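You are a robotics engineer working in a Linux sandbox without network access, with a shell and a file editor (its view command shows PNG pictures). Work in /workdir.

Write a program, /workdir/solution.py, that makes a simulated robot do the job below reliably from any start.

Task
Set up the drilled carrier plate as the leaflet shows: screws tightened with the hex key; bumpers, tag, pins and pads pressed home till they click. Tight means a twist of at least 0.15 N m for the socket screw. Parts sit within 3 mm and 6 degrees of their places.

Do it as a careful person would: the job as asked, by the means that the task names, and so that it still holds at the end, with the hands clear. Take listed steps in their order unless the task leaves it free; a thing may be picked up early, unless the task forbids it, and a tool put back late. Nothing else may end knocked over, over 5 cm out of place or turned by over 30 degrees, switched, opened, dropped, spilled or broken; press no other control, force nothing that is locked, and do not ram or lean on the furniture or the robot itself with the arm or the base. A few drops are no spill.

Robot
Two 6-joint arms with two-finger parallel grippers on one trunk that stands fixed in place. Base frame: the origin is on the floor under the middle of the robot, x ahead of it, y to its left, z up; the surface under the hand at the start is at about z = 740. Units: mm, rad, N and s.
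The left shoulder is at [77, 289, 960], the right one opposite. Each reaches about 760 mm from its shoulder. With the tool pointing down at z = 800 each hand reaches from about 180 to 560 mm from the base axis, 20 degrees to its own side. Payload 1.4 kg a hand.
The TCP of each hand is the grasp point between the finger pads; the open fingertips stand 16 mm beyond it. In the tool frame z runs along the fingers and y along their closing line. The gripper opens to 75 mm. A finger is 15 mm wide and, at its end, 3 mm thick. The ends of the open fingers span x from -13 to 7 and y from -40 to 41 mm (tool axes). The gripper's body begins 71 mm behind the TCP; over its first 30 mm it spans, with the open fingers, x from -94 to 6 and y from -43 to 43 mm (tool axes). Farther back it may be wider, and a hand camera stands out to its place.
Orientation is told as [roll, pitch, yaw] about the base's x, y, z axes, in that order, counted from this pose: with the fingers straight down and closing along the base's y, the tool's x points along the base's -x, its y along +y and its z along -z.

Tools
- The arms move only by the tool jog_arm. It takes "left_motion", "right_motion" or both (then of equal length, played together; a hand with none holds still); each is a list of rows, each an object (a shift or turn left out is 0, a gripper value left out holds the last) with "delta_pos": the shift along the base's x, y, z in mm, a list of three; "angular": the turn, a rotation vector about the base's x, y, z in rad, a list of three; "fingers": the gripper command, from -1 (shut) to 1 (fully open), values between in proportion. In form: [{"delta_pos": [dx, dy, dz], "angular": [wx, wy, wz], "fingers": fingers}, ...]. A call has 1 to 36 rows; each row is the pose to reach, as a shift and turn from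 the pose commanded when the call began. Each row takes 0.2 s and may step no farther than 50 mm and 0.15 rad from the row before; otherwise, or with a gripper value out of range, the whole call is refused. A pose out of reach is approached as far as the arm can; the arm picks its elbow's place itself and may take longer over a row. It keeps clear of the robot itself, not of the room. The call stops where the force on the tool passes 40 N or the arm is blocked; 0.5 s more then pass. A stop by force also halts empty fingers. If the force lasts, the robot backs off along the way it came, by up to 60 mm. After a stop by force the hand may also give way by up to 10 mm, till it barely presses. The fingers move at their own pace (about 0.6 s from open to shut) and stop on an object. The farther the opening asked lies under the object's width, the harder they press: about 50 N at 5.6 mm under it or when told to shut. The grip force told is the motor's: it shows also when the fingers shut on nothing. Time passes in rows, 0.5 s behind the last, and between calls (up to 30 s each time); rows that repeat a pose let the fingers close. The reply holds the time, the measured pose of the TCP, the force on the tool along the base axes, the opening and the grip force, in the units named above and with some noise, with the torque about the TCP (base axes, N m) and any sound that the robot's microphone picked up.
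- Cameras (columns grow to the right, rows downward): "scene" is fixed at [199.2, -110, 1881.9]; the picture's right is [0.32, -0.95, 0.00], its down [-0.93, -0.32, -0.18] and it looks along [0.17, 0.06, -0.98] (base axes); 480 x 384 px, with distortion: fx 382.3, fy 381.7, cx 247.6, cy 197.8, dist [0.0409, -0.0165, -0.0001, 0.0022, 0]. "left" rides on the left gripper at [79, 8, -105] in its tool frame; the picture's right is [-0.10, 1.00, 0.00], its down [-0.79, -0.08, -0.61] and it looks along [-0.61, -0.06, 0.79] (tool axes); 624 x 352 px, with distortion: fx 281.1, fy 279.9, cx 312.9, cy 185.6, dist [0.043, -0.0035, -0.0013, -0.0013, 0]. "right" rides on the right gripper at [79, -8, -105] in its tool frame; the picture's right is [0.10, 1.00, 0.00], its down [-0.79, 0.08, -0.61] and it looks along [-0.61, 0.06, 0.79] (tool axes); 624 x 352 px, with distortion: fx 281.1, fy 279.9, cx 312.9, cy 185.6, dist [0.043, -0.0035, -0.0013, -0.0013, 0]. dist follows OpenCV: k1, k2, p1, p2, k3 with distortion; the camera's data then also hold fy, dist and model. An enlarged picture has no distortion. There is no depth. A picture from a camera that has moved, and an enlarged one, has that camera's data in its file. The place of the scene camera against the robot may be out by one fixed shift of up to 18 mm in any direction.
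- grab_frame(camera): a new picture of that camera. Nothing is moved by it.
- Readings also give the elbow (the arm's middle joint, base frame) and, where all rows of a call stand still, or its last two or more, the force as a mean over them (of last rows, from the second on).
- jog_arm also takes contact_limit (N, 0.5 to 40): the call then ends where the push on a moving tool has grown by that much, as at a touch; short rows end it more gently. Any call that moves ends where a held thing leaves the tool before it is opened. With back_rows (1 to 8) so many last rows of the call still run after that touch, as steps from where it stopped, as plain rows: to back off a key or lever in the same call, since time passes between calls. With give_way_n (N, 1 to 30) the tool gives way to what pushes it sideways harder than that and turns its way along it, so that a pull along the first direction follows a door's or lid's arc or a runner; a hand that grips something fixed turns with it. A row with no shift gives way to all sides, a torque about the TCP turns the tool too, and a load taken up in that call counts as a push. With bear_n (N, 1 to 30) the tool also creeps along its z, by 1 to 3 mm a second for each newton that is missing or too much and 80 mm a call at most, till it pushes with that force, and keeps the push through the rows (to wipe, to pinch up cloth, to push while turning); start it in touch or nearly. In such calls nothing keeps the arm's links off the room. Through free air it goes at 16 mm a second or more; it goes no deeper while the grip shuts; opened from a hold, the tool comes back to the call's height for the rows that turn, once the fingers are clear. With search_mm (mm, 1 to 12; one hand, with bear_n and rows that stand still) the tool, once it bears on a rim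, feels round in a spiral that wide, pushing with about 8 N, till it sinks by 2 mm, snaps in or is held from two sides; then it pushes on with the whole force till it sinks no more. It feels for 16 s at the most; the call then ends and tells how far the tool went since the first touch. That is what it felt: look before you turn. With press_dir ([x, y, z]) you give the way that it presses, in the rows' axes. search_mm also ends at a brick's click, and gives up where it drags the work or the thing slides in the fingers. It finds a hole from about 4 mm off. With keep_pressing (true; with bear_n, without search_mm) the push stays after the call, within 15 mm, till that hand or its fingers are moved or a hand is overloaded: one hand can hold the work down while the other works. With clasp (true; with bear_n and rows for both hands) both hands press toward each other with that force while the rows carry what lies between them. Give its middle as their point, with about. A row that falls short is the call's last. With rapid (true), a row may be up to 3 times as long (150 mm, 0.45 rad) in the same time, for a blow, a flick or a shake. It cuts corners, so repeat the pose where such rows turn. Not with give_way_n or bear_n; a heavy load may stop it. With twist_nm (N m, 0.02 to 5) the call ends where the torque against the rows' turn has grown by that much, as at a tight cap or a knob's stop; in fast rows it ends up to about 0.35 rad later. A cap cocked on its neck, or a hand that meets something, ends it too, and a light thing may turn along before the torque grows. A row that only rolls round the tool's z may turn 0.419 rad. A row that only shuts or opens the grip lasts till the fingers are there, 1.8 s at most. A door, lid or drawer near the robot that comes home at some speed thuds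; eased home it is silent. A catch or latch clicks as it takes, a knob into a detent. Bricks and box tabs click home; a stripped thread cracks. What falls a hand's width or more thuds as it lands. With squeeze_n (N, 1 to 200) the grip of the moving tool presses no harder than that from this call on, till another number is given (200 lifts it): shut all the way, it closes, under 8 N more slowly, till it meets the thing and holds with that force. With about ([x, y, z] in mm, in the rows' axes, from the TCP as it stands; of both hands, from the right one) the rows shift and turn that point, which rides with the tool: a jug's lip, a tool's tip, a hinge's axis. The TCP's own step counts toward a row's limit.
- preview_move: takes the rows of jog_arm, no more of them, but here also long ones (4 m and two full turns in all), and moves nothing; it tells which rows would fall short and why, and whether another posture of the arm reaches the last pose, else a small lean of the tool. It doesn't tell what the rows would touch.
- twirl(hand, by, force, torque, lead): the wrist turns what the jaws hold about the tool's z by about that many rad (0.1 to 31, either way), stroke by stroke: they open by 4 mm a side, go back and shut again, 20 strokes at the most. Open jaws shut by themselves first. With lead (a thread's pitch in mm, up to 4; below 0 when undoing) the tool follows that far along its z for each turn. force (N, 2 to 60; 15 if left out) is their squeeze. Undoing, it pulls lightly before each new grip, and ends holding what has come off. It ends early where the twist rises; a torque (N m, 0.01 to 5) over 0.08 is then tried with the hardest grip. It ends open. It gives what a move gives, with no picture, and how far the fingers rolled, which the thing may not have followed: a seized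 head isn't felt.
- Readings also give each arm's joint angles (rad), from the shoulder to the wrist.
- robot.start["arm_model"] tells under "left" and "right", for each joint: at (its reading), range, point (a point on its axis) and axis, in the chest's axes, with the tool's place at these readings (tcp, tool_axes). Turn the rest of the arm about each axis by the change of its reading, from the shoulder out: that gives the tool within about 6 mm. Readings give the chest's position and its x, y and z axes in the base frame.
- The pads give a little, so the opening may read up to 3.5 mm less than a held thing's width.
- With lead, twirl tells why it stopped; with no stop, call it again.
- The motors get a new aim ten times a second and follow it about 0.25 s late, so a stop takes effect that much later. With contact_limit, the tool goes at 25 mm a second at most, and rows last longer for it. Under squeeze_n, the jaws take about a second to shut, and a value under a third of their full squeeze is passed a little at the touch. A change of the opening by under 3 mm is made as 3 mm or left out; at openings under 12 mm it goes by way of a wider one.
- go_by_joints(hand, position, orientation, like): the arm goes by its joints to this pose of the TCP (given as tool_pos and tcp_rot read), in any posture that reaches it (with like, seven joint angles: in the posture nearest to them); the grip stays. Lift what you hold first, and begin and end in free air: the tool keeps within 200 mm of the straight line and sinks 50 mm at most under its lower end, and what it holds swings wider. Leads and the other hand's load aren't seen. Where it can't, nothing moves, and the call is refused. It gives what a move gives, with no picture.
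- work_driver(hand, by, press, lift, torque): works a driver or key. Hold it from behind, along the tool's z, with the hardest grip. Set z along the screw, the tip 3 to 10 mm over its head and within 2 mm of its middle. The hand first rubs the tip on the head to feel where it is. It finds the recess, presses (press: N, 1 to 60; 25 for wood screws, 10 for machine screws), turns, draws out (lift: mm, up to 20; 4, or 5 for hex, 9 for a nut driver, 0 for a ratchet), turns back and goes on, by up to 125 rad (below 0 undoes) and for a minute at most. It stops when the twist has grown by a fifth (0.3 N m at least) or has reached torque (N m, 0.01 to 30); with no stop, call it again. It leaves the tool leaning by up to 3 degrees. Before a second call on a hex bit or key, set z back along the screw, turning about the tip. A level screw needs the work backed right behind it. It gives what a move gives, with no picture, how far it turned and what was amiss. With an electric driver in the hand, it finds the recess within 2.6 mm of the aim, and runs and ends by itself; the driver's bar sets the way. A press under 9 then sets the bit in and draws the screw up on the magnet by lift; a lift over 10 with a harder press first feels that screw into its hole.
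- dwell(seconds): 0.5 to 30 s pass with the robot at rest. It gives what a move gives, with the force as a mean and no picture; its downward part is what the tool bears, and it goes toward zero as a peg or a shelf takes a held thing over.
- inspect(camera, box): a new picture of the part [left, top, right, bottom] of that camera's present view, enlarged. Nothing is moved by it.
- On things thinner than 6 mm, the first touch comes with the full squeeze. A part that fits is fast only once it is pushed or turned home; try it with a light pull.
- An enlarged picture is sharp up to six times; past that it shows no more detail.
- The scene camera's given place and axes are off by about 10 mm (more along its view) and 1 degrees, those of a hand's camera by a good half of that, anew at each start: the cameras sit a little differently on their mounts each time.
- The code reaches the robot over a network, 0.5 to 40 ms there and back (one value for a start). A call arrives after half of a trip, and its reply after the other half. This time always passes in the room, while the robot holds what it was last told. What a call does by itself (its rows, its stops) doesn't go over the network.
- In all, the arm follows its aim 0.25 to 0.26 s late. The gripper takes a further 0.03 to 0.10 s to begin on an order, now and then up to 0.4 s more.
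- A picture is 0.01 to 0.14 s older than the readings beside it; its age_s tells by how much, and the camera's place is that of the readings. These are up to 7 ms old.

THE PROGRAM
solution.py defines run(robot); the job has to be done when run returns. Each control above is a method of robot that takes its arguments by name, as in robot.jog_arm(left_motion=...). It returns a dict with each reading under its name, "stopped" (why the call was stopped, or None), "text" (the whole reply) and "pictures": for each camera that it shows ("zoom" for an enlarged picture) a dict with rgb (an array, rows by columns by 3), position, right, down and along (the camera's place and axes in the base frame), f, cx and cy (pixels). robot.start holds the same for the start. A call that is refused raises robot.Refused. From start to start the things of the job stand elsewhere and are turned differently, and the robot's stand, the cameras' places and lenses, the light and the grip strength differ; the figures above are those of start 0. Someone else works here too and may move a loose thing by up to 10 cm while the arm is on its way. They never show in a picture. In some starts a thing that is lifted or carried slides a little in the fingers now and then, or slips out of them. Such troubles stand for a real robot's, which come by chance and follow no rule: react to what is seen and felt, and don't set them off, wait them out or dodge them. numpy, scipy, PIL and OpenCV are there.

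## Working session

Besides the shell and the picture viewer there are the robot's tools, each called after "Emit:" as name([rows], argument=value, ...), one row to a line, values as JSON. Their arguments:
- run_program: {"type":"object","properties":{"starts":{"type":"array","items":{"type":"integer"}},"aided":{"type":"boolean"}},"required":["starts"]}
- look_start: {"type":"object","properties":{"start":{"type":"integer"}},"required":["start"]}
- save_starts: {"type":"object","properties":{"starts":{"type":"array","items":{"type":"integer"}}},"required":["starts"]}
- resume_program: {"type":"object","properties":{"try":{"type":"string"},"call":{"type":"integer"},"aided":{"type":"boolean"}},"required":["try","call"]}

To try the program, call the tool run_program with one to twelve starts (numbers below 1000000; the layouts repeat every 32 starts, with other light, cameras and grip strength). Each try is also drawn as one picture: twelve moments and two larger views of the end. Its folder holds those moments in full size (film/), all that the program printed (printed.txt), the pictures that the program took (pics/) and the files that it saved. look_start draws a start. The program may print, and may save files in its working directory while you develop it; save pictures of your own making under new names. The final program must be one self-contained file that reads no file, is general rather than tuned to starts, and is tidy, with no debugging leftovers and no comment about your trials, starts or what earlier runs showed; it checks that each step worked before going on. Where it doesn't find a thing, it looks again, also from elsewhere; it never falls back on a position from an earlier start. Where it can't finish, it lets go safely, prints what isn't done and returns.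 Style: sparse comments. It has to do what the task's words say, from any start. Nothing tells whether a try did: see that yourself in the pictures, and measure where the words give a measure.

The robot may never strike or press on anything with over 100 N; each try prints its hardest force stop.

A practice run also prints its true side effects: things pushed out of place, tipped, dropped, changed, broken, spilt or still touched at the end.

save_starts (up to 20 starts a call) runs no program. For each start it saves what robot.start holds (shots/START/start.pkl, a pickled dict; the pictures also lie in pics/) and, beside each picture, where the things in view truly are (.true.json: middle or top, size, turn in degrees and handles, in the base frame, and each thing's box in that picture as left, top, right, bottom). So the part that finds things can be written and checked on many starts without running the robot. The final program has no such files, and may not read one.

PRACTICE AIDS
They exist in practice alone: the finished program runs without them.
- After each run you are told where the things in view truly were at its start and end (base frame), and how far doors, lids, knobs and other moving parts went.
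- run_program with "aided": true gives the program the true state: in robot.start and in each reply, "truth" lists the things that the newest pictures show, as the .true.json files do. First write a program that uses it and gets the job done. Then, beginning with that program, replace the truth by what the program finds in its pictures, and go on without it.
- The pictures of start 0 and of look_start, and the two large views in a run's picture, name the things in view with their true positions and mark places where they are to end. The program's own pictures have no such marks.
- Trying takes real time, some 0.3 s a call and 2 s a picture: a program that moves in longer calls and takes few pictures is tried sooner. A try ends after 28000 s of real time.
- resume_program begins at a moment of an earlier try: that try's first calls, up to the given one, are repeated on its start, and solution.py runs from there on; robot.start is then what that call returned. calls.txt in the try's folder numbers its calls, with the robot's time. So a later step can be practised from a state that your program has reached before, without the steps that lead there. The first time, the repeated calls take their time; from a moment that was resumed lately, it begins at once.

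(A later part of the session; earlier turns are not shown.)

Emit:
run_program(starts=[192,196,201,206,213,214,217,219,220,221,222,223])

```text
start 192: the program ran to its end; ended at 1574 s after 1028 calls; force stops 1, the hardest at 40 N; side effects: none; picture: runs/032_start192/film.png
truly, at the start (base frame, mm): tall rest post middle [414.0, 237.0, 776.0], turned -124.0 degrees; tall rest post middle [291.0, 165.0, 776.0], turned 169.0 degrees; short rest post middle [289.0, 355.0, 766.0], turned 116.0 degrees; short rest post middle [275.0, 302.0, 766.0], turned -35.0 degrees; end guide middle [464.0, -449.0, 749.0], turned -19.0 degrees; end guide middle [655.0, -388.0, 749.0], turned 153.0 degrees; rest pad middle [597.0, -49.0, 747.0], turned 4.0 degrees; rest pad middle [496.0, -141.0, 747.0], turned 92.0 degrees; rest pad middle [340.0, -182.0, 755.0], turned 68.0 degrees; rest pad middle [280.0, -227.0, 747.0], turned -113.0 degrees; thin locating pin middle [407.0, 338.0, 792.0], turned -89.0 degrees; thick locating pin middle [350.0, 500.0, 752.0], turned 113.0 degrees; round data tag middle [442.0, 457.0, 751.0], turned 156.0 degrees; corner bumper middle [413.0, -359.0, 757.0], turned 11.0 degrees; corner bumper middle [498.0, -195.0, 749.0], turned 140.0 degrees; corner bumper middle [572.0, -209.0, 749.0], turned -111.0 degrees
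truly, at the end (base frame, mm): tall rest post middle [498.0, -30.0, 790.0], turned -140.0 degrees; tall rest post middle [498.0, 130.0, 790.0], turned -117.0 degrees; short rest post middle [402.0, 14.0, 781.0], turned 9.0 degrees; end guide middle [450.0, -74.0, 777.0], turned -90.0 degrees; rest pad middle [498.0, 130.0, 826.0], turned -14.0 degrees; rest pad middle [402.0, 130.0, 806.0], turned 59.0 degrees; rest pad middle [402.0, 14.0, 806.0], turned 67.0 degrees; thin locating pin middle [454.0, 90.0, 799.0], turned -46.0 degrees; thick locating pin middle [454.0, 10.0, 799.0], turned 75.0 degrees; round data tag middle [398.0, 76.0, 769.0], turned 154.0 degrees; corner bumper middle [380.0, -84.0, 777.0], turned 23.0 degrees; corner bumper middle [520.0, -84.0, 777.0], turned 60.0 degrees; corner bumper middle [520.0, 184.0, 777.0], turned 147.0 degrees; socket screw middle [450.0, -79.0, 777.0], turned 97.0 degrees; blue parts block middle [407.0, 338.0, 750.0], turned -89.0 degrees; white kitting board middle [390.0, -260.0, 745.0], turned -90.0 degrees
the bumper is not where it was
stopped in row 4 (right hand): the force on the tool passed its limit at 40 N (the readings are from after the stop); the commanded pose is now the measured one
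The plate is set up.
t 1574 calls 1028 cpu 171

start 196: the program ran to its end; ended at 1581 s after 1000 calls; force stops 0; side effects: none; picture: runs/032_start196/film.png
truly, at the start (base frame, mm): tall rest post middle [297.0, 173.0, 776.0], turned -7.0 degrees; tall rest post middle [460.0, 402.0, 776.0], turned 180.0 degrees; short rest post middle [297.0, 282.0, 766.0], turned -129.0 degrees; short rest post middle [319.0, 55.0, 766.0], turned -164.0 degrees; end guide middle [309.0, -135.0, 749.0], turned -119.0 degrees; end guide middle [619.0, -240.0, 749.0], turned 75.0 degrees; rest pad middle [489.0, -427.0, 747.0], turned 40.0 degrees; rest pad middle [624.0, -84.0, 747.0], turned 85.0 degrees; rest pad middle [418.0, -282.0, 755.0], turned 35.0 degrees; rest pad middle [530.0, -334.0, 747.0], turned -179.0 degrees; thin locating pin middle [429.0, 256.0, 792.0], turned -89.0 degrees; thick locating pin middle [363.0, 406.0, 752.0], turned 166.0 degrees; round data tag middle [432.0, 202.0, 762.0], turned 85.0 degrees; corner bumper middle [526.0, -283.0, 749.0], turned -54.0 degrees; corner bumper middle [453.0, -510.0, 749.0], turned 77.0 degrees; corner bumper middle [551.0, -200.0, 749.0], turned -130.0 degrees
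truly, at the end (base frame, mm): tall rest post middle [497.0, 80.0, 790.0], turned 25.0 degrees; tall rest post middle [498.0, -80.0, 790.0], turned 151.0 degrees; short rest post middle [401.0, 80.0, 781.0], turned 165.0 degrees; end guide middle [450.0, -124.0, 777.0], turned -90.0 degrees; end guide middle [449.0, 124.0, 777.0], turned 90.0 degrees; rest pad middle [401.0, 80.0, 806.0], turned 43.0 degrees; rest pad middle [497.0, 80.0, 826.0], turned 56.0 degrees; rest pad middle [402.0, -36.0, 806.0], turned 127.0 degrees; rest pad middle [498.0, -80.0, 826.0], turned -177.0 degrees; thin locating pin middle [454.0, 40.0, 799.0], turned -45.0 degrees; thick locating pin middle [454.0, -40.0, 799.0], turned -1.0 degrees; round data tag middle [398.0, 26.0, 769.0], turned 132.0 degrees; corner bumper middle [520.0, -134.0, 777.0], turned -53.0 degrees; corner bumper middle [380.0, -134.0, 777.0], turned 76.0 degrees; corner bumper middle [379.0, 134.0, 777.0], turned -127.0 degrees; corner bumper middle [519.0, 134.0, 777.0], turned -19.0 degrees
The plate is set up.
t 1581 calls 1000 cpu 183

start 201: the program ran to its end; ended at 1510 s after 947 calls; force stops 0; side effects: none; picture: runs/032_start201/film.png
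truly, at the start (base frame, mm): tall rest post middle [280.0, 471.0, 776.0], turned 140.0 degrees; tall rest post middle [235.0, 396.0, 776.0], turned 166.0 degrees; short rest post middle [232.0, 147.0, 766.0], turned -101.0 degrees; short rest post middle [349.0, 503.0, 766.0], turned -94.0 degrees; end guide middle [495.0, -137.0, 749.0], turned -94.0 degrees; end guide middle [484.0, -436.0, 749.0], turned -25.0 degrees; rest pad middle [244.0, 69.0, 747.0], turned -35.0 degrees; rest pad middle [216.0, -14.0, 747.0], turned -96.0 degrees; rest pad middle [461.0, -201.0, 747.0], turned 78.0 degrees; rest pad middle [232.0, -238.0, 747.0], turned 80.0 degrees; thin locating pin middle [355.0, 330.0, 792.0], turned -90.0 degrees; thick locating pin middle [210.0, 301.0, 752.0], turned 135.0 degrees; round data tag middle [300.0, 239.0, 750.0], turned 133.0 degrees; corner bumper middle [227.0, -172.0, 749.0], turned 82.0 degrees; corner bumper middle [323.0, -435.0, 749.0], turned 138.0 degrees; corner bumper middle [215.0, -370.0, 749.0], turned -80.0 degrees
truly, at the end (base frame, mm): tall rest post middle [448.0, -30.0, 790.0], turned 125.0 degrees; tall rest post middle [448.0, 130.0, 790.0], turned 166.0 degrees; short rest post middle [351.0, 130.0, 781.0], turned -42.0 degrees; end guide middle [400.0, -74.0, 777.0], turned -90.0 degrees; end guide middle [399.0, 174.0, 777.0], turned 90.0 degrees; rest pad middle [351.0, 130.0, 806.0], turned 69.0 degrees; rest pad middle [448.0, 130.0, 826.0], turned -48.0 degrees; rest pad middle [448.0, -30.0, 826.0], turned 18.0 degrees; rest pad middle [352.0, 14.0, 806.0], turned 94.0 degrees; thin locating pin middle [404.0, 90.0, 799.0], turned -90.0 degrees; thick locating pin middle [404.0, 10.0, 799.0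], turned 90.0 degrees; round data tag middle [348.0, 76.0, 769.0], turned -11.0 degrees; corner bumper middle [470.0, -84.0, 777.0], turned 5.0 degrees; corner bumper middle [330.0, 184.0, 777.0], turned -144.0 degrees; corner bumper middle [330.0, -84.0, 777.0], turned -75.0 degrees; corner bumper middle [470.0, 184.0, 777.0], turned -43.0 degrees
the pad is not where it was
The plate is set up.
t 1510 calls 947 cpu 170

start 206: the program ran to its end; ended at 1914 s after 1226 calls; force stops 0; side effects: none; picture: runs/032_start206/film.png
truly, at the start (base frame, mm): tall rest post middle [512.0, 442.0, 776.0], turned 59.0 degrees; tall rest post middle [349.0, 414.0, 776.0], turned -16.0 degrees; short rest post middle [325.0, 188.0, 766.0], turned 29.0 degrees; short rest post middle [335.0, 312.0, 766.0], turned -32.0 degrees; end guide middle [329.0, -178.0, 749.0], turned -177.0 degrees; end guide middle [404.0, -471.0, 749.0], turned 4.0 degrees; rest pad middle [358.0, 57.0, 747.0], turned -110.0 degrees; rest pad middle [722.0, -344.0, 747.0], turned -127.0 degrees; rest pad middle [388.0, -181.0, 755.0], turned 49.0 degrees; rest pad middle [596.0, -233.0, 747.0], turned 10.0 degrees; thin locating pin middle [455.0, 330.0, 792.0], turned -90.0 degrees; thick locating pin middle [569.0, 342.0, 752.0], turned 83.0 degrees; round data tag middle [628.0, 212.0, 751.0], turned 96.0 degrees; corner bumper middle [671.0, 77.0, 749.0], turned 41.0 degrees; corner bumper middle [329.0, -87.0, 749.0], turned 158.0 degrees; corner bumper middle [687.0, -79.0, 749.0], turned -100.0 degrees
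truly, at the end (base frame, mm): tall rest post middle [548.0, -30.0, 790.0], turned 45.0 degrees; tall rest post middle [548.0, 131.0, 790.0], turned -1.0 degrees; short rest post middle [452.0, 131.0, 781.0], turned 0.0 degrees; short rest post middle [452.0, 14.0, 781.0], turned -31.0 degrees; end guide middle [500.0, -74.0, 777.0], turned -90.0 degrees; end guide middle [500.0, 175.0, 777.0], turned 90.0 degrees; rest pad middle [452.0, 131.0, 806.0], turned -35.0 degrees; rest pad middle [548.0, 131.0, 826.0], turned -97.0 degrees; rest pad middle [452.0, 14.0, 806.0], turned 49.0 degrees; rest pad middle [548.0, -30.0, 826.0], turned 13.0 degrees; thin locating pin middle [504.0, 91.0, 799.0], turned -29.0 degrees; thick locating pin middle [504.0, 10.0, 799.0], turned 52.0 degrees; round data tag middle [448.0, 76.0, 770.0], turned 97.0 degrees; corner bumper middle [570.0, 185.0, 777.0], turned 57.0 degrees; corner bumper middle [430.0, 184.0, 777.0], turned 165.0 degrees; corner bumper middle [570.0, -83.0, 777.0], turned -113.0 degrees
the screw does not go in at left
The plate is set up.
t 1914 calls 1226 cpu 198

start 213: the program ran to its end; ended at 1797 s after 1146 calls; force stops 0; side effects: none; picture: runs/032_start213/film.png
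truly, at the start (base frame, mm): tall rest post middle [504.0, 435.0, 776.0], turned -117.0 degrees; tall rest post middle [566.0, 284.0, 776.0], turned 175.0 degrees; short rest post middle [378.0, 220.0, 766.0], turned 96.0 degrees; short rest post middle [649.0, 121.0, 766.0], turned 69.0 degrees; end guide middle [639.0, -303.0, 749.0], turned -106.0 degrees; end guide middle [545.0, -309.0, 749.0], turned 90.0 degrees; rest pad middle [583.0, -194.0, 747.0], turned -101.0 degrees; rest pad middle [365.0, -467.0, 747.0], turned 9.0 degrees; rest pad middle [317.0, -142.0, 747.0], turned -51.0 degrees; rest pad middle [390.0, -164.0, 755.0], turned -138.0 degrees; thin locating pin middle [455.0, 330.0, 792.0], turned -90.0 degrees; thick locating pin middle [656.0, 25.0, 752.0], turned -60.0 degrees; round data tag middle [311.0, 207.0, 751.0], turned -66.0 degrees; corner bumper middle [571.0, -428.0, 749.0], turned -101.0 degrees; corner bumper middle [546.0, -374.0, 749.0], turned -76.0 degrees; corner bumper middle [657.0, -92.0, 749.0], turned -172.0 degrees
truly, at the end (base frame, mm): tall rest post middle [548.0, 130.0, 790.0], turned -103.0 degrees; tall rest post middle [548.0, -30.0, 790.0], turned 141.0 degrees; short rest post middle [452.0, 14.0, 781.0], turned 56.0 degrees; end guide middle [500.0, 174.0, 777.0], turned 90.0 degrees; end guide middle [500.0, -74.0, 777.0], turned -90.0 degrees; rest pad middle [548.0, 130.0, 826.0], turned -132.0 degrees; rest pad middle [548.0, -30.0, 826.0], turned 11.0 degrees; rest pad middle [452.0, 130.0, 806.0], turned -86.0 degrees; rest pad middle [452.0, 14.0, 806.0], turned 167.0 degrees; thin locating pin middle [504.0, 90.0, 799.0], turned -90.0 degrees; thick locating pin middle [504.0, 10.0,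 799.0], turned 124.0 degrees; round data tag middle [448.0, 76.0, 769.0], turned -37.0 degrees; corner bumper middle [570.0, -84.0, 777.0], turned -102.0 degrees; corner bumper middle [430.0, -84.0, 777.0], turned -153.0 degrees; corner bumper middle [430.0, 184.0, 777.0], turned -158.0 degrees; corner bumper middle [570.0, 184.0, 777.0], turned 31.0 degrees
the end guide is not where it was
the black post has turned in the fingers
The plate is set up.
t 1797 calls 1146 cpu 180

start 214: the program ran to its end; ended at 1828 s after 1188 calls; force stops 0; side effects: none; picture: runs/032_start214/film.png
truly, at the start (base frame, mm): tall rest post middle [635.0, 140.0, 776.0], turned 157.0 degrees; tall rest post middle [659.0, 461.0, 776.0], turned 78.0 degrees; short rest post middle [325.0, 470.0, 766.0], turned -36.0 degrees; short rest post middle [359.0, 351.0, 766.0], turned -118.0 degrees; end guide middle [341.0, -82.0, 749.0], turned 110.0 degrees; end guide middle [660.0, -299.0, 749.0], turned -40.0 degrees; rest pad middle [363.0, -425.0, 747.0], turned 131.0 degrees; rest pad middle [330.0, -201.0, 747.0], turned -63.0 degrees; rest pad middle [450.0, -327.0, 755.0], turned 89.0 degrees; rest pad middle [322.0, -267.0, 747.0], turned 55.0 degrees; thin locating pin middle [469.0, 320.0, 792.0], turned -89.0 degrees; thick locating pin middle [427.0, 492.0, 752.0], turned 130.0 degrees; round data tag middle [318.0, 234.0, 751.0], turned 56.0 degrees; corner bumper middle [659.0, 35.0, 749.0], turned -43.0 degrees; corner bumper middle [453.0, -165.0, 757.0], turned -162.0 degrees; corner bumper middle [645.0, -416.0, 749.0], turned -34.0 degrees
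truly, at the end (base frame, mm): tall rest post middle [547.0, 130.0, 790.0], turned 173.0 degrees; tall rest post middle [547.0, -30.0, 790.0], turned 33.0 degrees; end guide middle [499.0, 174.0, 777.0], turned 90.0 degrees; end guide middle [499.0, -75.0, 777.0], turned -90.0 degrees; rest pad middle [547.0, 130.0, 826.0], turned 131.0 degrees; rest pad middle [451.0, 130.0, 806.0], turned -3.0 degrees; rest pad middle [451.0, 14.0, 806.0], turned 88.0 degrees; rest pad middle [547.0, -30.0, 826.0], turned 101.0 degrees; thin locating pin middle [469.0, 320.0, 792.0], turned -89.0 degrees; thick locating pin middle [503.0, 10.0, 799.0], turned 60.0 degrees; round data tag middle [447.0, 76.0, 770.0], turned 56.0 degrees; corner bumper middle [569.0, 184.0, 777.0], turned -25.0 degrees; corner bumper middle [429.0, -84.0, 777.0], turned 134.0 degrees; corner bumper middle [429.0, 184.0, 777.0], turned -5.0 degrees; corner bumper middle [569.0, -84.0, 777.0], turned -27.0 degrees; socket screw middle [499.0, 179.0, 777.0], turned 117.0 degrees
the screw does not go in at left
no thin pin can be brought to its place
no thin pin can be brought to its place
no thin pin can be brought to its place
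no thin pin can be brought to its place
no thin pin can be brought to its place
Not done: thin pin at thin.
t 1828 calls 1188 cpu 191

start 217: the program ran to its end; ended at 1718 s after 1125 calls; force stops 0; side effects: none; picture: runs/032_start217/film.png
truly, at the start (base frame, mm): tall rest post middle [590.0, 186.0, 776.0], turned -123.0 degrees; tall rest post middle [489.0, 384.0, 750.0], turned -56.0 degrees; short rest post middle [377.0, 470.0, 766.0], turned -162.0 degrees; short rest post middle [281.0, 499.0, 766.0], turned -42.0 degrees; end guide middle [540.0, -210.0, 749.0], turned -145.0 degrees; end guide middle [698.0, -300.0, 749.0], turned 16.0 degrees; rest pad middle [302.0, 24.0, 747.0], turned -38.0 degrees; rest pad middle [434.0, -472.0, 747.0], turned 45.0 degrees; rest pad middle [552.0, -300.0, 747.0], turned -108.0 degrees; rest pad middle [624.0, -416.0, 747.0], turned 114.0 degrees; thin locating pin middle [379.0, 331.0, 792.0], turned -90.0 degrees; thick locating pin middle [349.0, 230.0, 752.0], turned -2.0 degrees; round data tag middle [428.0, 479.0, 751.0], turned 102.0 degrees; corner bumper middle [273.0, -214.0, 749.0], turned 30.0 degrees; corner bumper middle [582.0, -29.0, 749.0], turned 37.0 degrees; corner bumper middle [321.0, -34.0, 749.0], turned 35.0 degrees
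truly, at the end (base frame, mm): tall rest post middle [498.0, 130.0, 790.0], turned -104.0 degrees; tall rest post middle [498.0, -30.0, 790.0], turned -142.0 degrees; short rest post middle [402.0, 130.0, 781.0], turned -143.0 degrees; short rest post middle [402.0, 15.0, 781.0], turned -41.0 degrees; end guide middle [450.0, -74.0, 777.0], turned -90.0 degrees; end guide middle [450.0, 174.0, 777.0], turned 90.0 degrees; rest pad middle [402.0, 130.0, 806.0], turned -33.0 degrees; rest pad middle [402.0, 15.0, 806.0], turned 46.0 degrees; rest pad middle [498.0, -30.0, 826.0], turned -106.0 degrees; rest pad middle [498.0, 130.0, 826.0], turned 164.0 degrees; thin locating pin middle [454.0, 91.0, 799.0], turned -95.0 degrees; thick locating pin middle [454.0, 11.0, 799.0], turned 165.0 degrees; round data tag middle [398.0, 77.0, 770.0], turned 102.0 degrees; corner bumper middle [380.0, -83.0, 777.0], turned 9.0 degrees; corner bumper middle [380.0, 185.0, 777.0], turned 54.0 degrees; corner bumper middle [520.0, 184.0, 777.0], turned 42.0 degrees
stopped in row 1 (right hand): the held thing left the tool; the commanded pose is now the measured one
The plate is set up.
t 1718 calls 1125 cpu 148

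start 219: the program ran to its end; ended at 1479 s after 991 calls; force stops 0; side effects: none; picture: runs/032_start219/film.png
truly, at the start (base frame, mm): tall rest post middle [396.0, 529.0, 776.0], turned 85.0 degrees; tall rest post middle [230.0, 551.0, 776.0], turned -175.0 degrees; short rest post middle [235.0, 239.0, 766.0], turned 103.0 degrees; short rest post middle [322.0, 542.0, 766.0], turned -25.0 degrees; end guide middle [548.0, 133.0, 749.0], turned 89.0 degrees; end guide middle [558.0, -43.0, 749.0], turned -58.0 degrees; rest pad middle [314.0, -361.0, 747.0], turned -45.0 degrees; rest pad middle [256.0, 3.0, 747.0], turned -124.0 degrees; rest pad middle [482.0, -127.0, 747.0], turned 115.0 degrees; rest pad middle [258.0, -337.0, 747.0], turned 155.0 degrees; thin locating pin middle [363.0, 409.0, 792.0], turned -82.0 degrees; thick locating pin middle [547.0, 174.0, 752.0], turned -72.0 degrees; round data tag middle [237.0, 432.0, 751.0], turned 57.0 degrees; corner bumper middle [507.0, -302.0, 749.0], turned 155.0 degrees; corner bumper middle [386.0, -117.0, 757.0], turned -50.0 degrees; corner bumper middle [324.0, -186.0, 757.0], turned -172.0 degrees
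truly, at the end (base frame, mm): tall rest post middle [448.0, 70.0, 790.0], turned 84.0 degrees; tall rest post middle [447.0, 230.0, 790.0], turned -174.0 degrees; end guide middle [399.0, 273.0, 777.0], turned 90.0 degrees; end guide middle [400.0, 25.0, 777.0], turned -90.0 degrees; rest pad middle [448.0, 70.0, 826.0], turned -90.0 degrees; rest pad middle [352.0, 229.0, 806.0], turned -80.0 degrees; rest pad middle [447.0, 230.0, 826.0], turned 160.0 degrees; rest pad middle [352.0, 114.0, 806.0], turned 49.0 degrees; thin locating pin middle [404.0, 190.0, 799.0], turned -78.0 degrees; thick locating pin middle [404.0, 109.0, 799.0], turned -75.0 degrees; round data tag middle [348.0, 175.0, 770.0], turned 72.0 degrees; corner bumper middle [469.0, 284.0, 777.0], turned 158.0 degrees; corner bumper middle [470.0, 16.0, 777.0], turned -107.0 degrees; corner bumper middle [330.0, 15.0, 777.0], turned -167.0 degrees; corner bumper middle [329.0, 283.0, 777.0], turned 161.0 degrees; blue parts block middle [363.0, 409.0, 750.0], turned -82.0 degrees
The plate is set up.
t 1479 calls 991 cpu 128

start 220: the program ran to its end; ended at 1627 s after 1027 calls; force stops 0; side effects: none; picture: runs/032_start220/film.png
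truly, at the start (base frame, mm): tall rest post middle [311.0, 401.0, 776.0], turned -90.0 degrees; tall rest post middle [331.0, 172.0, 776.0], turned 16.0 degrees; short rest post middle [576.0, 116.0, 766.0], turned -21.0 degrees; short rest post middle [565.0, 356.0, 766.0], turned -177.0 degrees; end guide middle [595.0, -155.0, 749.0], turned -174.0 degrees; end guide middle [506.0, -407.0, 749.0], turned 111.0 degrees; rest pad middle [407.0, -388.0, 755.0], turned 95.0 degrees; rest pad middle [604.0, -96.0, 747.0], turned 54.0 degrees; rest pad middle [275.0, -402.0, 747.0], turned 22.0 degrees; rest pad middle [567.0, -286.0, 747.0], turned -88.0 degrees; thin locating pin middle [405.0, 280.0, 792.0], turned -90.0 degrees; thick locating pin middle [580.0, -9.0, 752.0], turned -69.0 degrees; round data tag middle [286.0, 25.0, 751.0], turned -62.0 degrees; corner bumper middle [295.0, -77.0, 749.0], turned -73.0 degrees; corner bumper middle [315.0, -148.0, 749.0], turned -54.0 degrees; corner bumper middle [516.0, -226.0, 749.0], turned 109.0 degrees
truly, at the end (base frame, mm): tall rest post middle [497.0, 80.0, 790.0], turned -30.0 degrees; tall rest post middle [498.0, -80.0, 790.0], turned -59.0 degrees; short rest post middle [401.0, 80.0, 781.0], turned -21.0 degrees; short rest post middle [402.0, -36.0, 781.0], turned 71.0 degrees; end guide middle [449.0, 124.0, 777.0], turned 90.0 degrees; end guide middle [450.0, -124.0, 777.0], turned -90.0 degrees; rest pad middle [497.0, 80.0, 826.0], turned 54.0 degrees; rest pad middle [401.0, 80.0, 806.0], turned -9.0 degrees; thin locating pin middle [453.0, 40.0, 799.0], turned -67.0 degrees; thick locating pin middle [454.0, -40.0, 799.0], turned 124.0 degrees; corner bumper middle [379.0, 134.0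, 777.0], turned -73.0 degrees; corner bumper middle [380.0, -134.0, 777.0], turned -53.0 degrees; corner bumper middle [520.0, -134.0, 777.0], turned 46.0 degrees; corner bumper middle [519.0, 134.0, 777.0], turned -71.0 degrees; socket screw middle [450.0, -129.0, 777.0], turned -115.0 degrees; socket screw middle [449.0, 129.0, 777.0], turned -46.0 degrees
the screw is not where it was
the tag is not where it was
The plate is set up.
t 1627 calls 1027 cpu 164

start 221: the program ran to its end; ended at 1675 s after 1072 calls; force stops 0; side effects: none; picture: runs/032_start221/film.png
truly, at the start (base frame, mm): tall rest post middle [435.0, 463.0, 776.0], turned -43.0 degrees; tall rest post middle [547.0, 231.0, 776.0], turned 135.0 degrees; short rest post middle [257.0, 380.0, 766.0], turned 125.0 degrees; short rest post middle [281.0, 516.0, 766.0], turned -178.0 degrees; end guide middle [331.0, -496.0, 749.0], turned 135.0 degrees; end guide middle [556.0, -377.0, 749.0], turned -100.0 degrees; rest pad middle [238.0, -231.0, 747.0], turned 102.0 degrees; rest pad middle [423.0, -426.0, 747.0], turned 136.0 degrees; rest pad middle [604.0, -129.0, 747.0], turned 123.0 degrees; rest pad middle [240.0, -63.0, 747.0], turned 18.0 degrees; thin locating pin middle [370.0, 313.0, 792.0], turned -88.0 degrees; thick locating pin middle [258.0, 134.0, 752.0], turned -108.0 degrees; round data tag middle [275.0, 271.0, 751.0], turned 60.0 degrees; corner bumper middle [478.0, -216.0, 749.0], turned 129.0 degrees; corner bumper middle [529.0, -127.0, 749.0], turned 78.0 degrees; corner bumper middle [579.0, -30.0, 749.0], turned 96.0 degrees
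truly, at the end (base frame, mm): tall rest post middle [448.0, 130.0, 790.0], turned -42.0 degrees; tall rest post middle [448.0, -30.0, 790.0], turned 121.0 degrees; short rest post middle [352.0, 130.0, 781.0], turned -99.0 degrees; short rest post middle [352.0, 14.0, 781.0], turned -178.0 degrees; end guide middle [400.0, -74.0, 777.0], turned -90.0 degrees; end guide middle [399.0, 174.0, 777.0], turned 90.0 degrees; rest pad middle [448.0, -30.0, 826.0], turned 43.0 degrees; rest pad middle [352.0, 14.0, 806.0], turned -149.0 degrees; rest pad middle [448.0, 130.0, 826.0], turned 169.0 degrees; rest pad middle [352.0, 130.0, 806.0], turned 19.0 degrees; thin locating pin middle [404.0, 90.0, 799.0], turned -87.0 degrees; thick locating pin middle [404.0, 10.0, 799.0], turned 136.0 degrees; round data tag middle [348.0, 76.0, 769.0], turned 76.0 degrees; corner bumper middle [330.0, -84.0, 777.0], turned 136.0 degrees; corner bumper middle [330.0, 184.0, 777.0], turned -177.0 degrees; corner bumper middle [470.0, 184.0, 777.0], turned 128.0 degrees
stopped in row 6 (left hand): the held thing left the tool; the commanded pose is now the measured one
stopped in row 5 (left hand): the held thing left the tool; the commanded pose is now the measured one
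the bumper is not where it was
stopped in row 5 (left hand): the held thing left the tool; the commanded pose is now the measured one
The plate is set up.
t 1675 calls 1072 cpu 149

start 222: the program ran to its end; ended at 1732 s after 1121 calls; force stops 0; side effects: none; picture: runs/032_start222/film.png
truly, at the start (base frame, mm): tall rest post middle [367.0, 462.0, 750.0], turned 0.0 degrees; tall rest post middle [606.0, 92.0, 776.0], turned 175.0 degrees; short rest post middle [304.0, 439.0, 766.0], turned -118.0 degrees; short rest post middle [322.0, -1.0, 766.0], turned 7.0 degrees; end guide middle [534.0, -204.0, 749.0], turned 105.0 degrees; end guide middle [522.0, -272.0, 749.0], turned -99.0 degrees; rest pad middle [660.0, -209.0, 747.0], turned -122.0 degrees; rest pad middle [609.0, 26.0, 747.0], turned -43.0 degrees; rest pad middle [302.0, -98.0, 747.0], turned -39.0 degrees; rest pad middle [366.0, -282.0, 755.0], turned 59.0 degrees; thin locating pin middle [420.0, 337.0, 792.0], turned -93.0 degrees; thick locating pin middle [316.0, 307.0, 752.0], turned -105.0 degrees; round data tag middle [321.0, 207.0, 751.0], turned 21.0 degrees; corner bumper middle [673.0, -286.0, 749.0], turned 166.0 degrees; corner bumper middle [358.0, -180.0, 757.0], turned -38.0 degrees; corner bumper middle [608.0, -243.0, 749.0], turned -94.0 degrees
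truly, at the end (base frame, mm): tall rest post middle [498.0, -30.0, 790.0], turned -79.0 degrees; tall rest post middle [498.0, 129.0, 790.0], turned 130.0 degrees; short rest post middle [402.0, 13.0, 781.0], turned 51.0 degrees; short rest post middle [401.0, 130.0, 781.0], turned -25.0 degrees; end guide middle [449.0, 174.0, 777.0], turned 90.0 degrees; end guide middle [450.0, -75.0, 777.0], turned -90.0 degrees; rest pad middle [498.0, -30.0, 826.0], turned -123.0 degrees; rest pad middle [498.0, 129.0, 826.0], turned 16.0 degrees; rest pad middle [401.0, 130.0, 806.0], turned -40.0 degrees; rest pad middle [402.0, 13.0, 806.0], turned -86.0 degrees; thin locating pin middle [454.0, 89.0, 799.0], turned -96.0 degrees; thick locating pin middle [454.0, 9.0, 799.0], turned 165.0 degrees; round data tag middle [398.0, 75.0, 770.0], turned 54.0 degrees; corner bumper middle [520.0, 184.0, 777.0], turned 90.0 degrees; corner bumper middle [380.0, -85.0, 777.0], turned -40.0 degrees; corner bumper middle [380.0, 183.0, 777.0], turned -50.0 degrees
the end guide is not where it was
The plate is set up.
t 1732 calls 1121 cpu 155

start 223: the program ran to its end; ended at 1549 s after 1010 calls; force stops 0; side effects: none; picture: runs/032_start223/film.png
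truly, at the start (base frame, mm): tall rest post middle [321.0, 202.0, 776.0], turned 50.0 degrees; tall rest post middle [278.0, 257.0, 776.0], turned 123.0 degrees; short rest post middle [533.0, 420.0, 750.0], turned -88.0 degrees; short rest post middle [555.0, 372.0, 766.0], turned -105.0 degrees; end guide middle [536.0, -256.0, 749.0], turned -19.0 degrees; end guide middle [588.0, -57.0, 749.0], turned 6.0 degrees; rest pad middle [534.0, -434.0, 747.0], turned 46.0 degrees; rest pad middle [258.0, 10.0, 747.0], turned -133.0 degrees; rest pad middle [503.0, -384.0, 747.0], turned 141.0 degrees; rest pad middle [497.0, -159.0, 747.0], turned 88.0 degrees; thin locating pin middle [421.0, 342.0, 792.0], turned -85.0 degrees; thick locating pin middle [589.0, 30.0, 752.0], turned 65.0 degrees; round data tag middle [287.0, 355.0, 751.0], turned -145.0 degrees; corner bumper middle [312.0, -88.0, 749.0], turned 63.0 degrees; corner bumper middle [608.0, -135.0, 749.0], turned -156.0 degrees; corner bumper middle [407.0, -446.0, 749.0], turned -53.0 degrees
truly, at the end (base frame, mm): tall rest post middle [498.0, -30.0, 790.0], turned 55.0 degrees; tall rest post middle [498.0, 130.0, 790.0], turned -177.0 degrees; short rest post middle [402.0, 130.0, 781.0], turned -103.0 degrees; short rest post middle [402.0, 14.0, 781.0], turned -180.0 degrees; end guide middle [450.0, 175.0, 777.0], turned 90.0 degrees; end guide middle [450.0, -74.0, 777.0], turned -90.0 degrees; rest pad middle [498.0, 130.0, 826.0], turned 92.0 degrees; rest pad middle [402.0, 130.0, 806.0], turned -103.0 degrees; rest pad middle [402.0, 14.0, 806.0], turned 141.0 degrees; rest pad middle [498.0, -30.0, 826.0], turned 119.0 degrees; thin locating pin middle [454.0, 90.0, 799.0],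 turned -69.0 degrees; thick locating pin middle [454.0, 10.0, 799.0], turned -135.0 degrees; round data tag middle [398.0, 76.0, 769.0], turned -145.0 degrees; corner bumper middle [380.0, 184.0, 777.0], turned 65.0 degrees; corner bumper middle [520.0, 184.0, 777.0], turned -97.0 degrees; corner bumper middle [380.0, -84.0, 777.0], turned -47.0 degrees
the black post slipped out
The plate is set up.
t 1549 calls 1010 cpu 150
```

```bash
cd /workdir; ls runs | tail -15; cat runs/032_start214/printed.txt | cut -c1-220 | tail -40; wc -l src/*.py
```

```text
031_start182
031_start183
031_start185
032_start192
032_start196
032_start201
032_start206
032_start213
032_start214
032_start217
032_start219
032_start220
032_start221
032_start222
032_start223
the screw does not go in at left
no thin pin can be brought to its place
no thin pin can be brought to its place
no thin pin can be brought to its place
no thin pin can be brought to its place
no thin pin can be brought to its place
Not done: thin pin at thin.
t 1828 calls 1188 cpu 191
    99 src/a_geom.py
   320 src/b_shapes.py
   187 src/c_vision.py
   340 src/d_arm.py
    73 src/e_plate.py
   279 src/f_world.py
   436 src/g_plan.py
   198 src/h_moves.py
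   243 src/i_hands.py
   180 src/j_fit.py
   315 src/k_screws.py
   263 src/l_job.py
  2933 total
```

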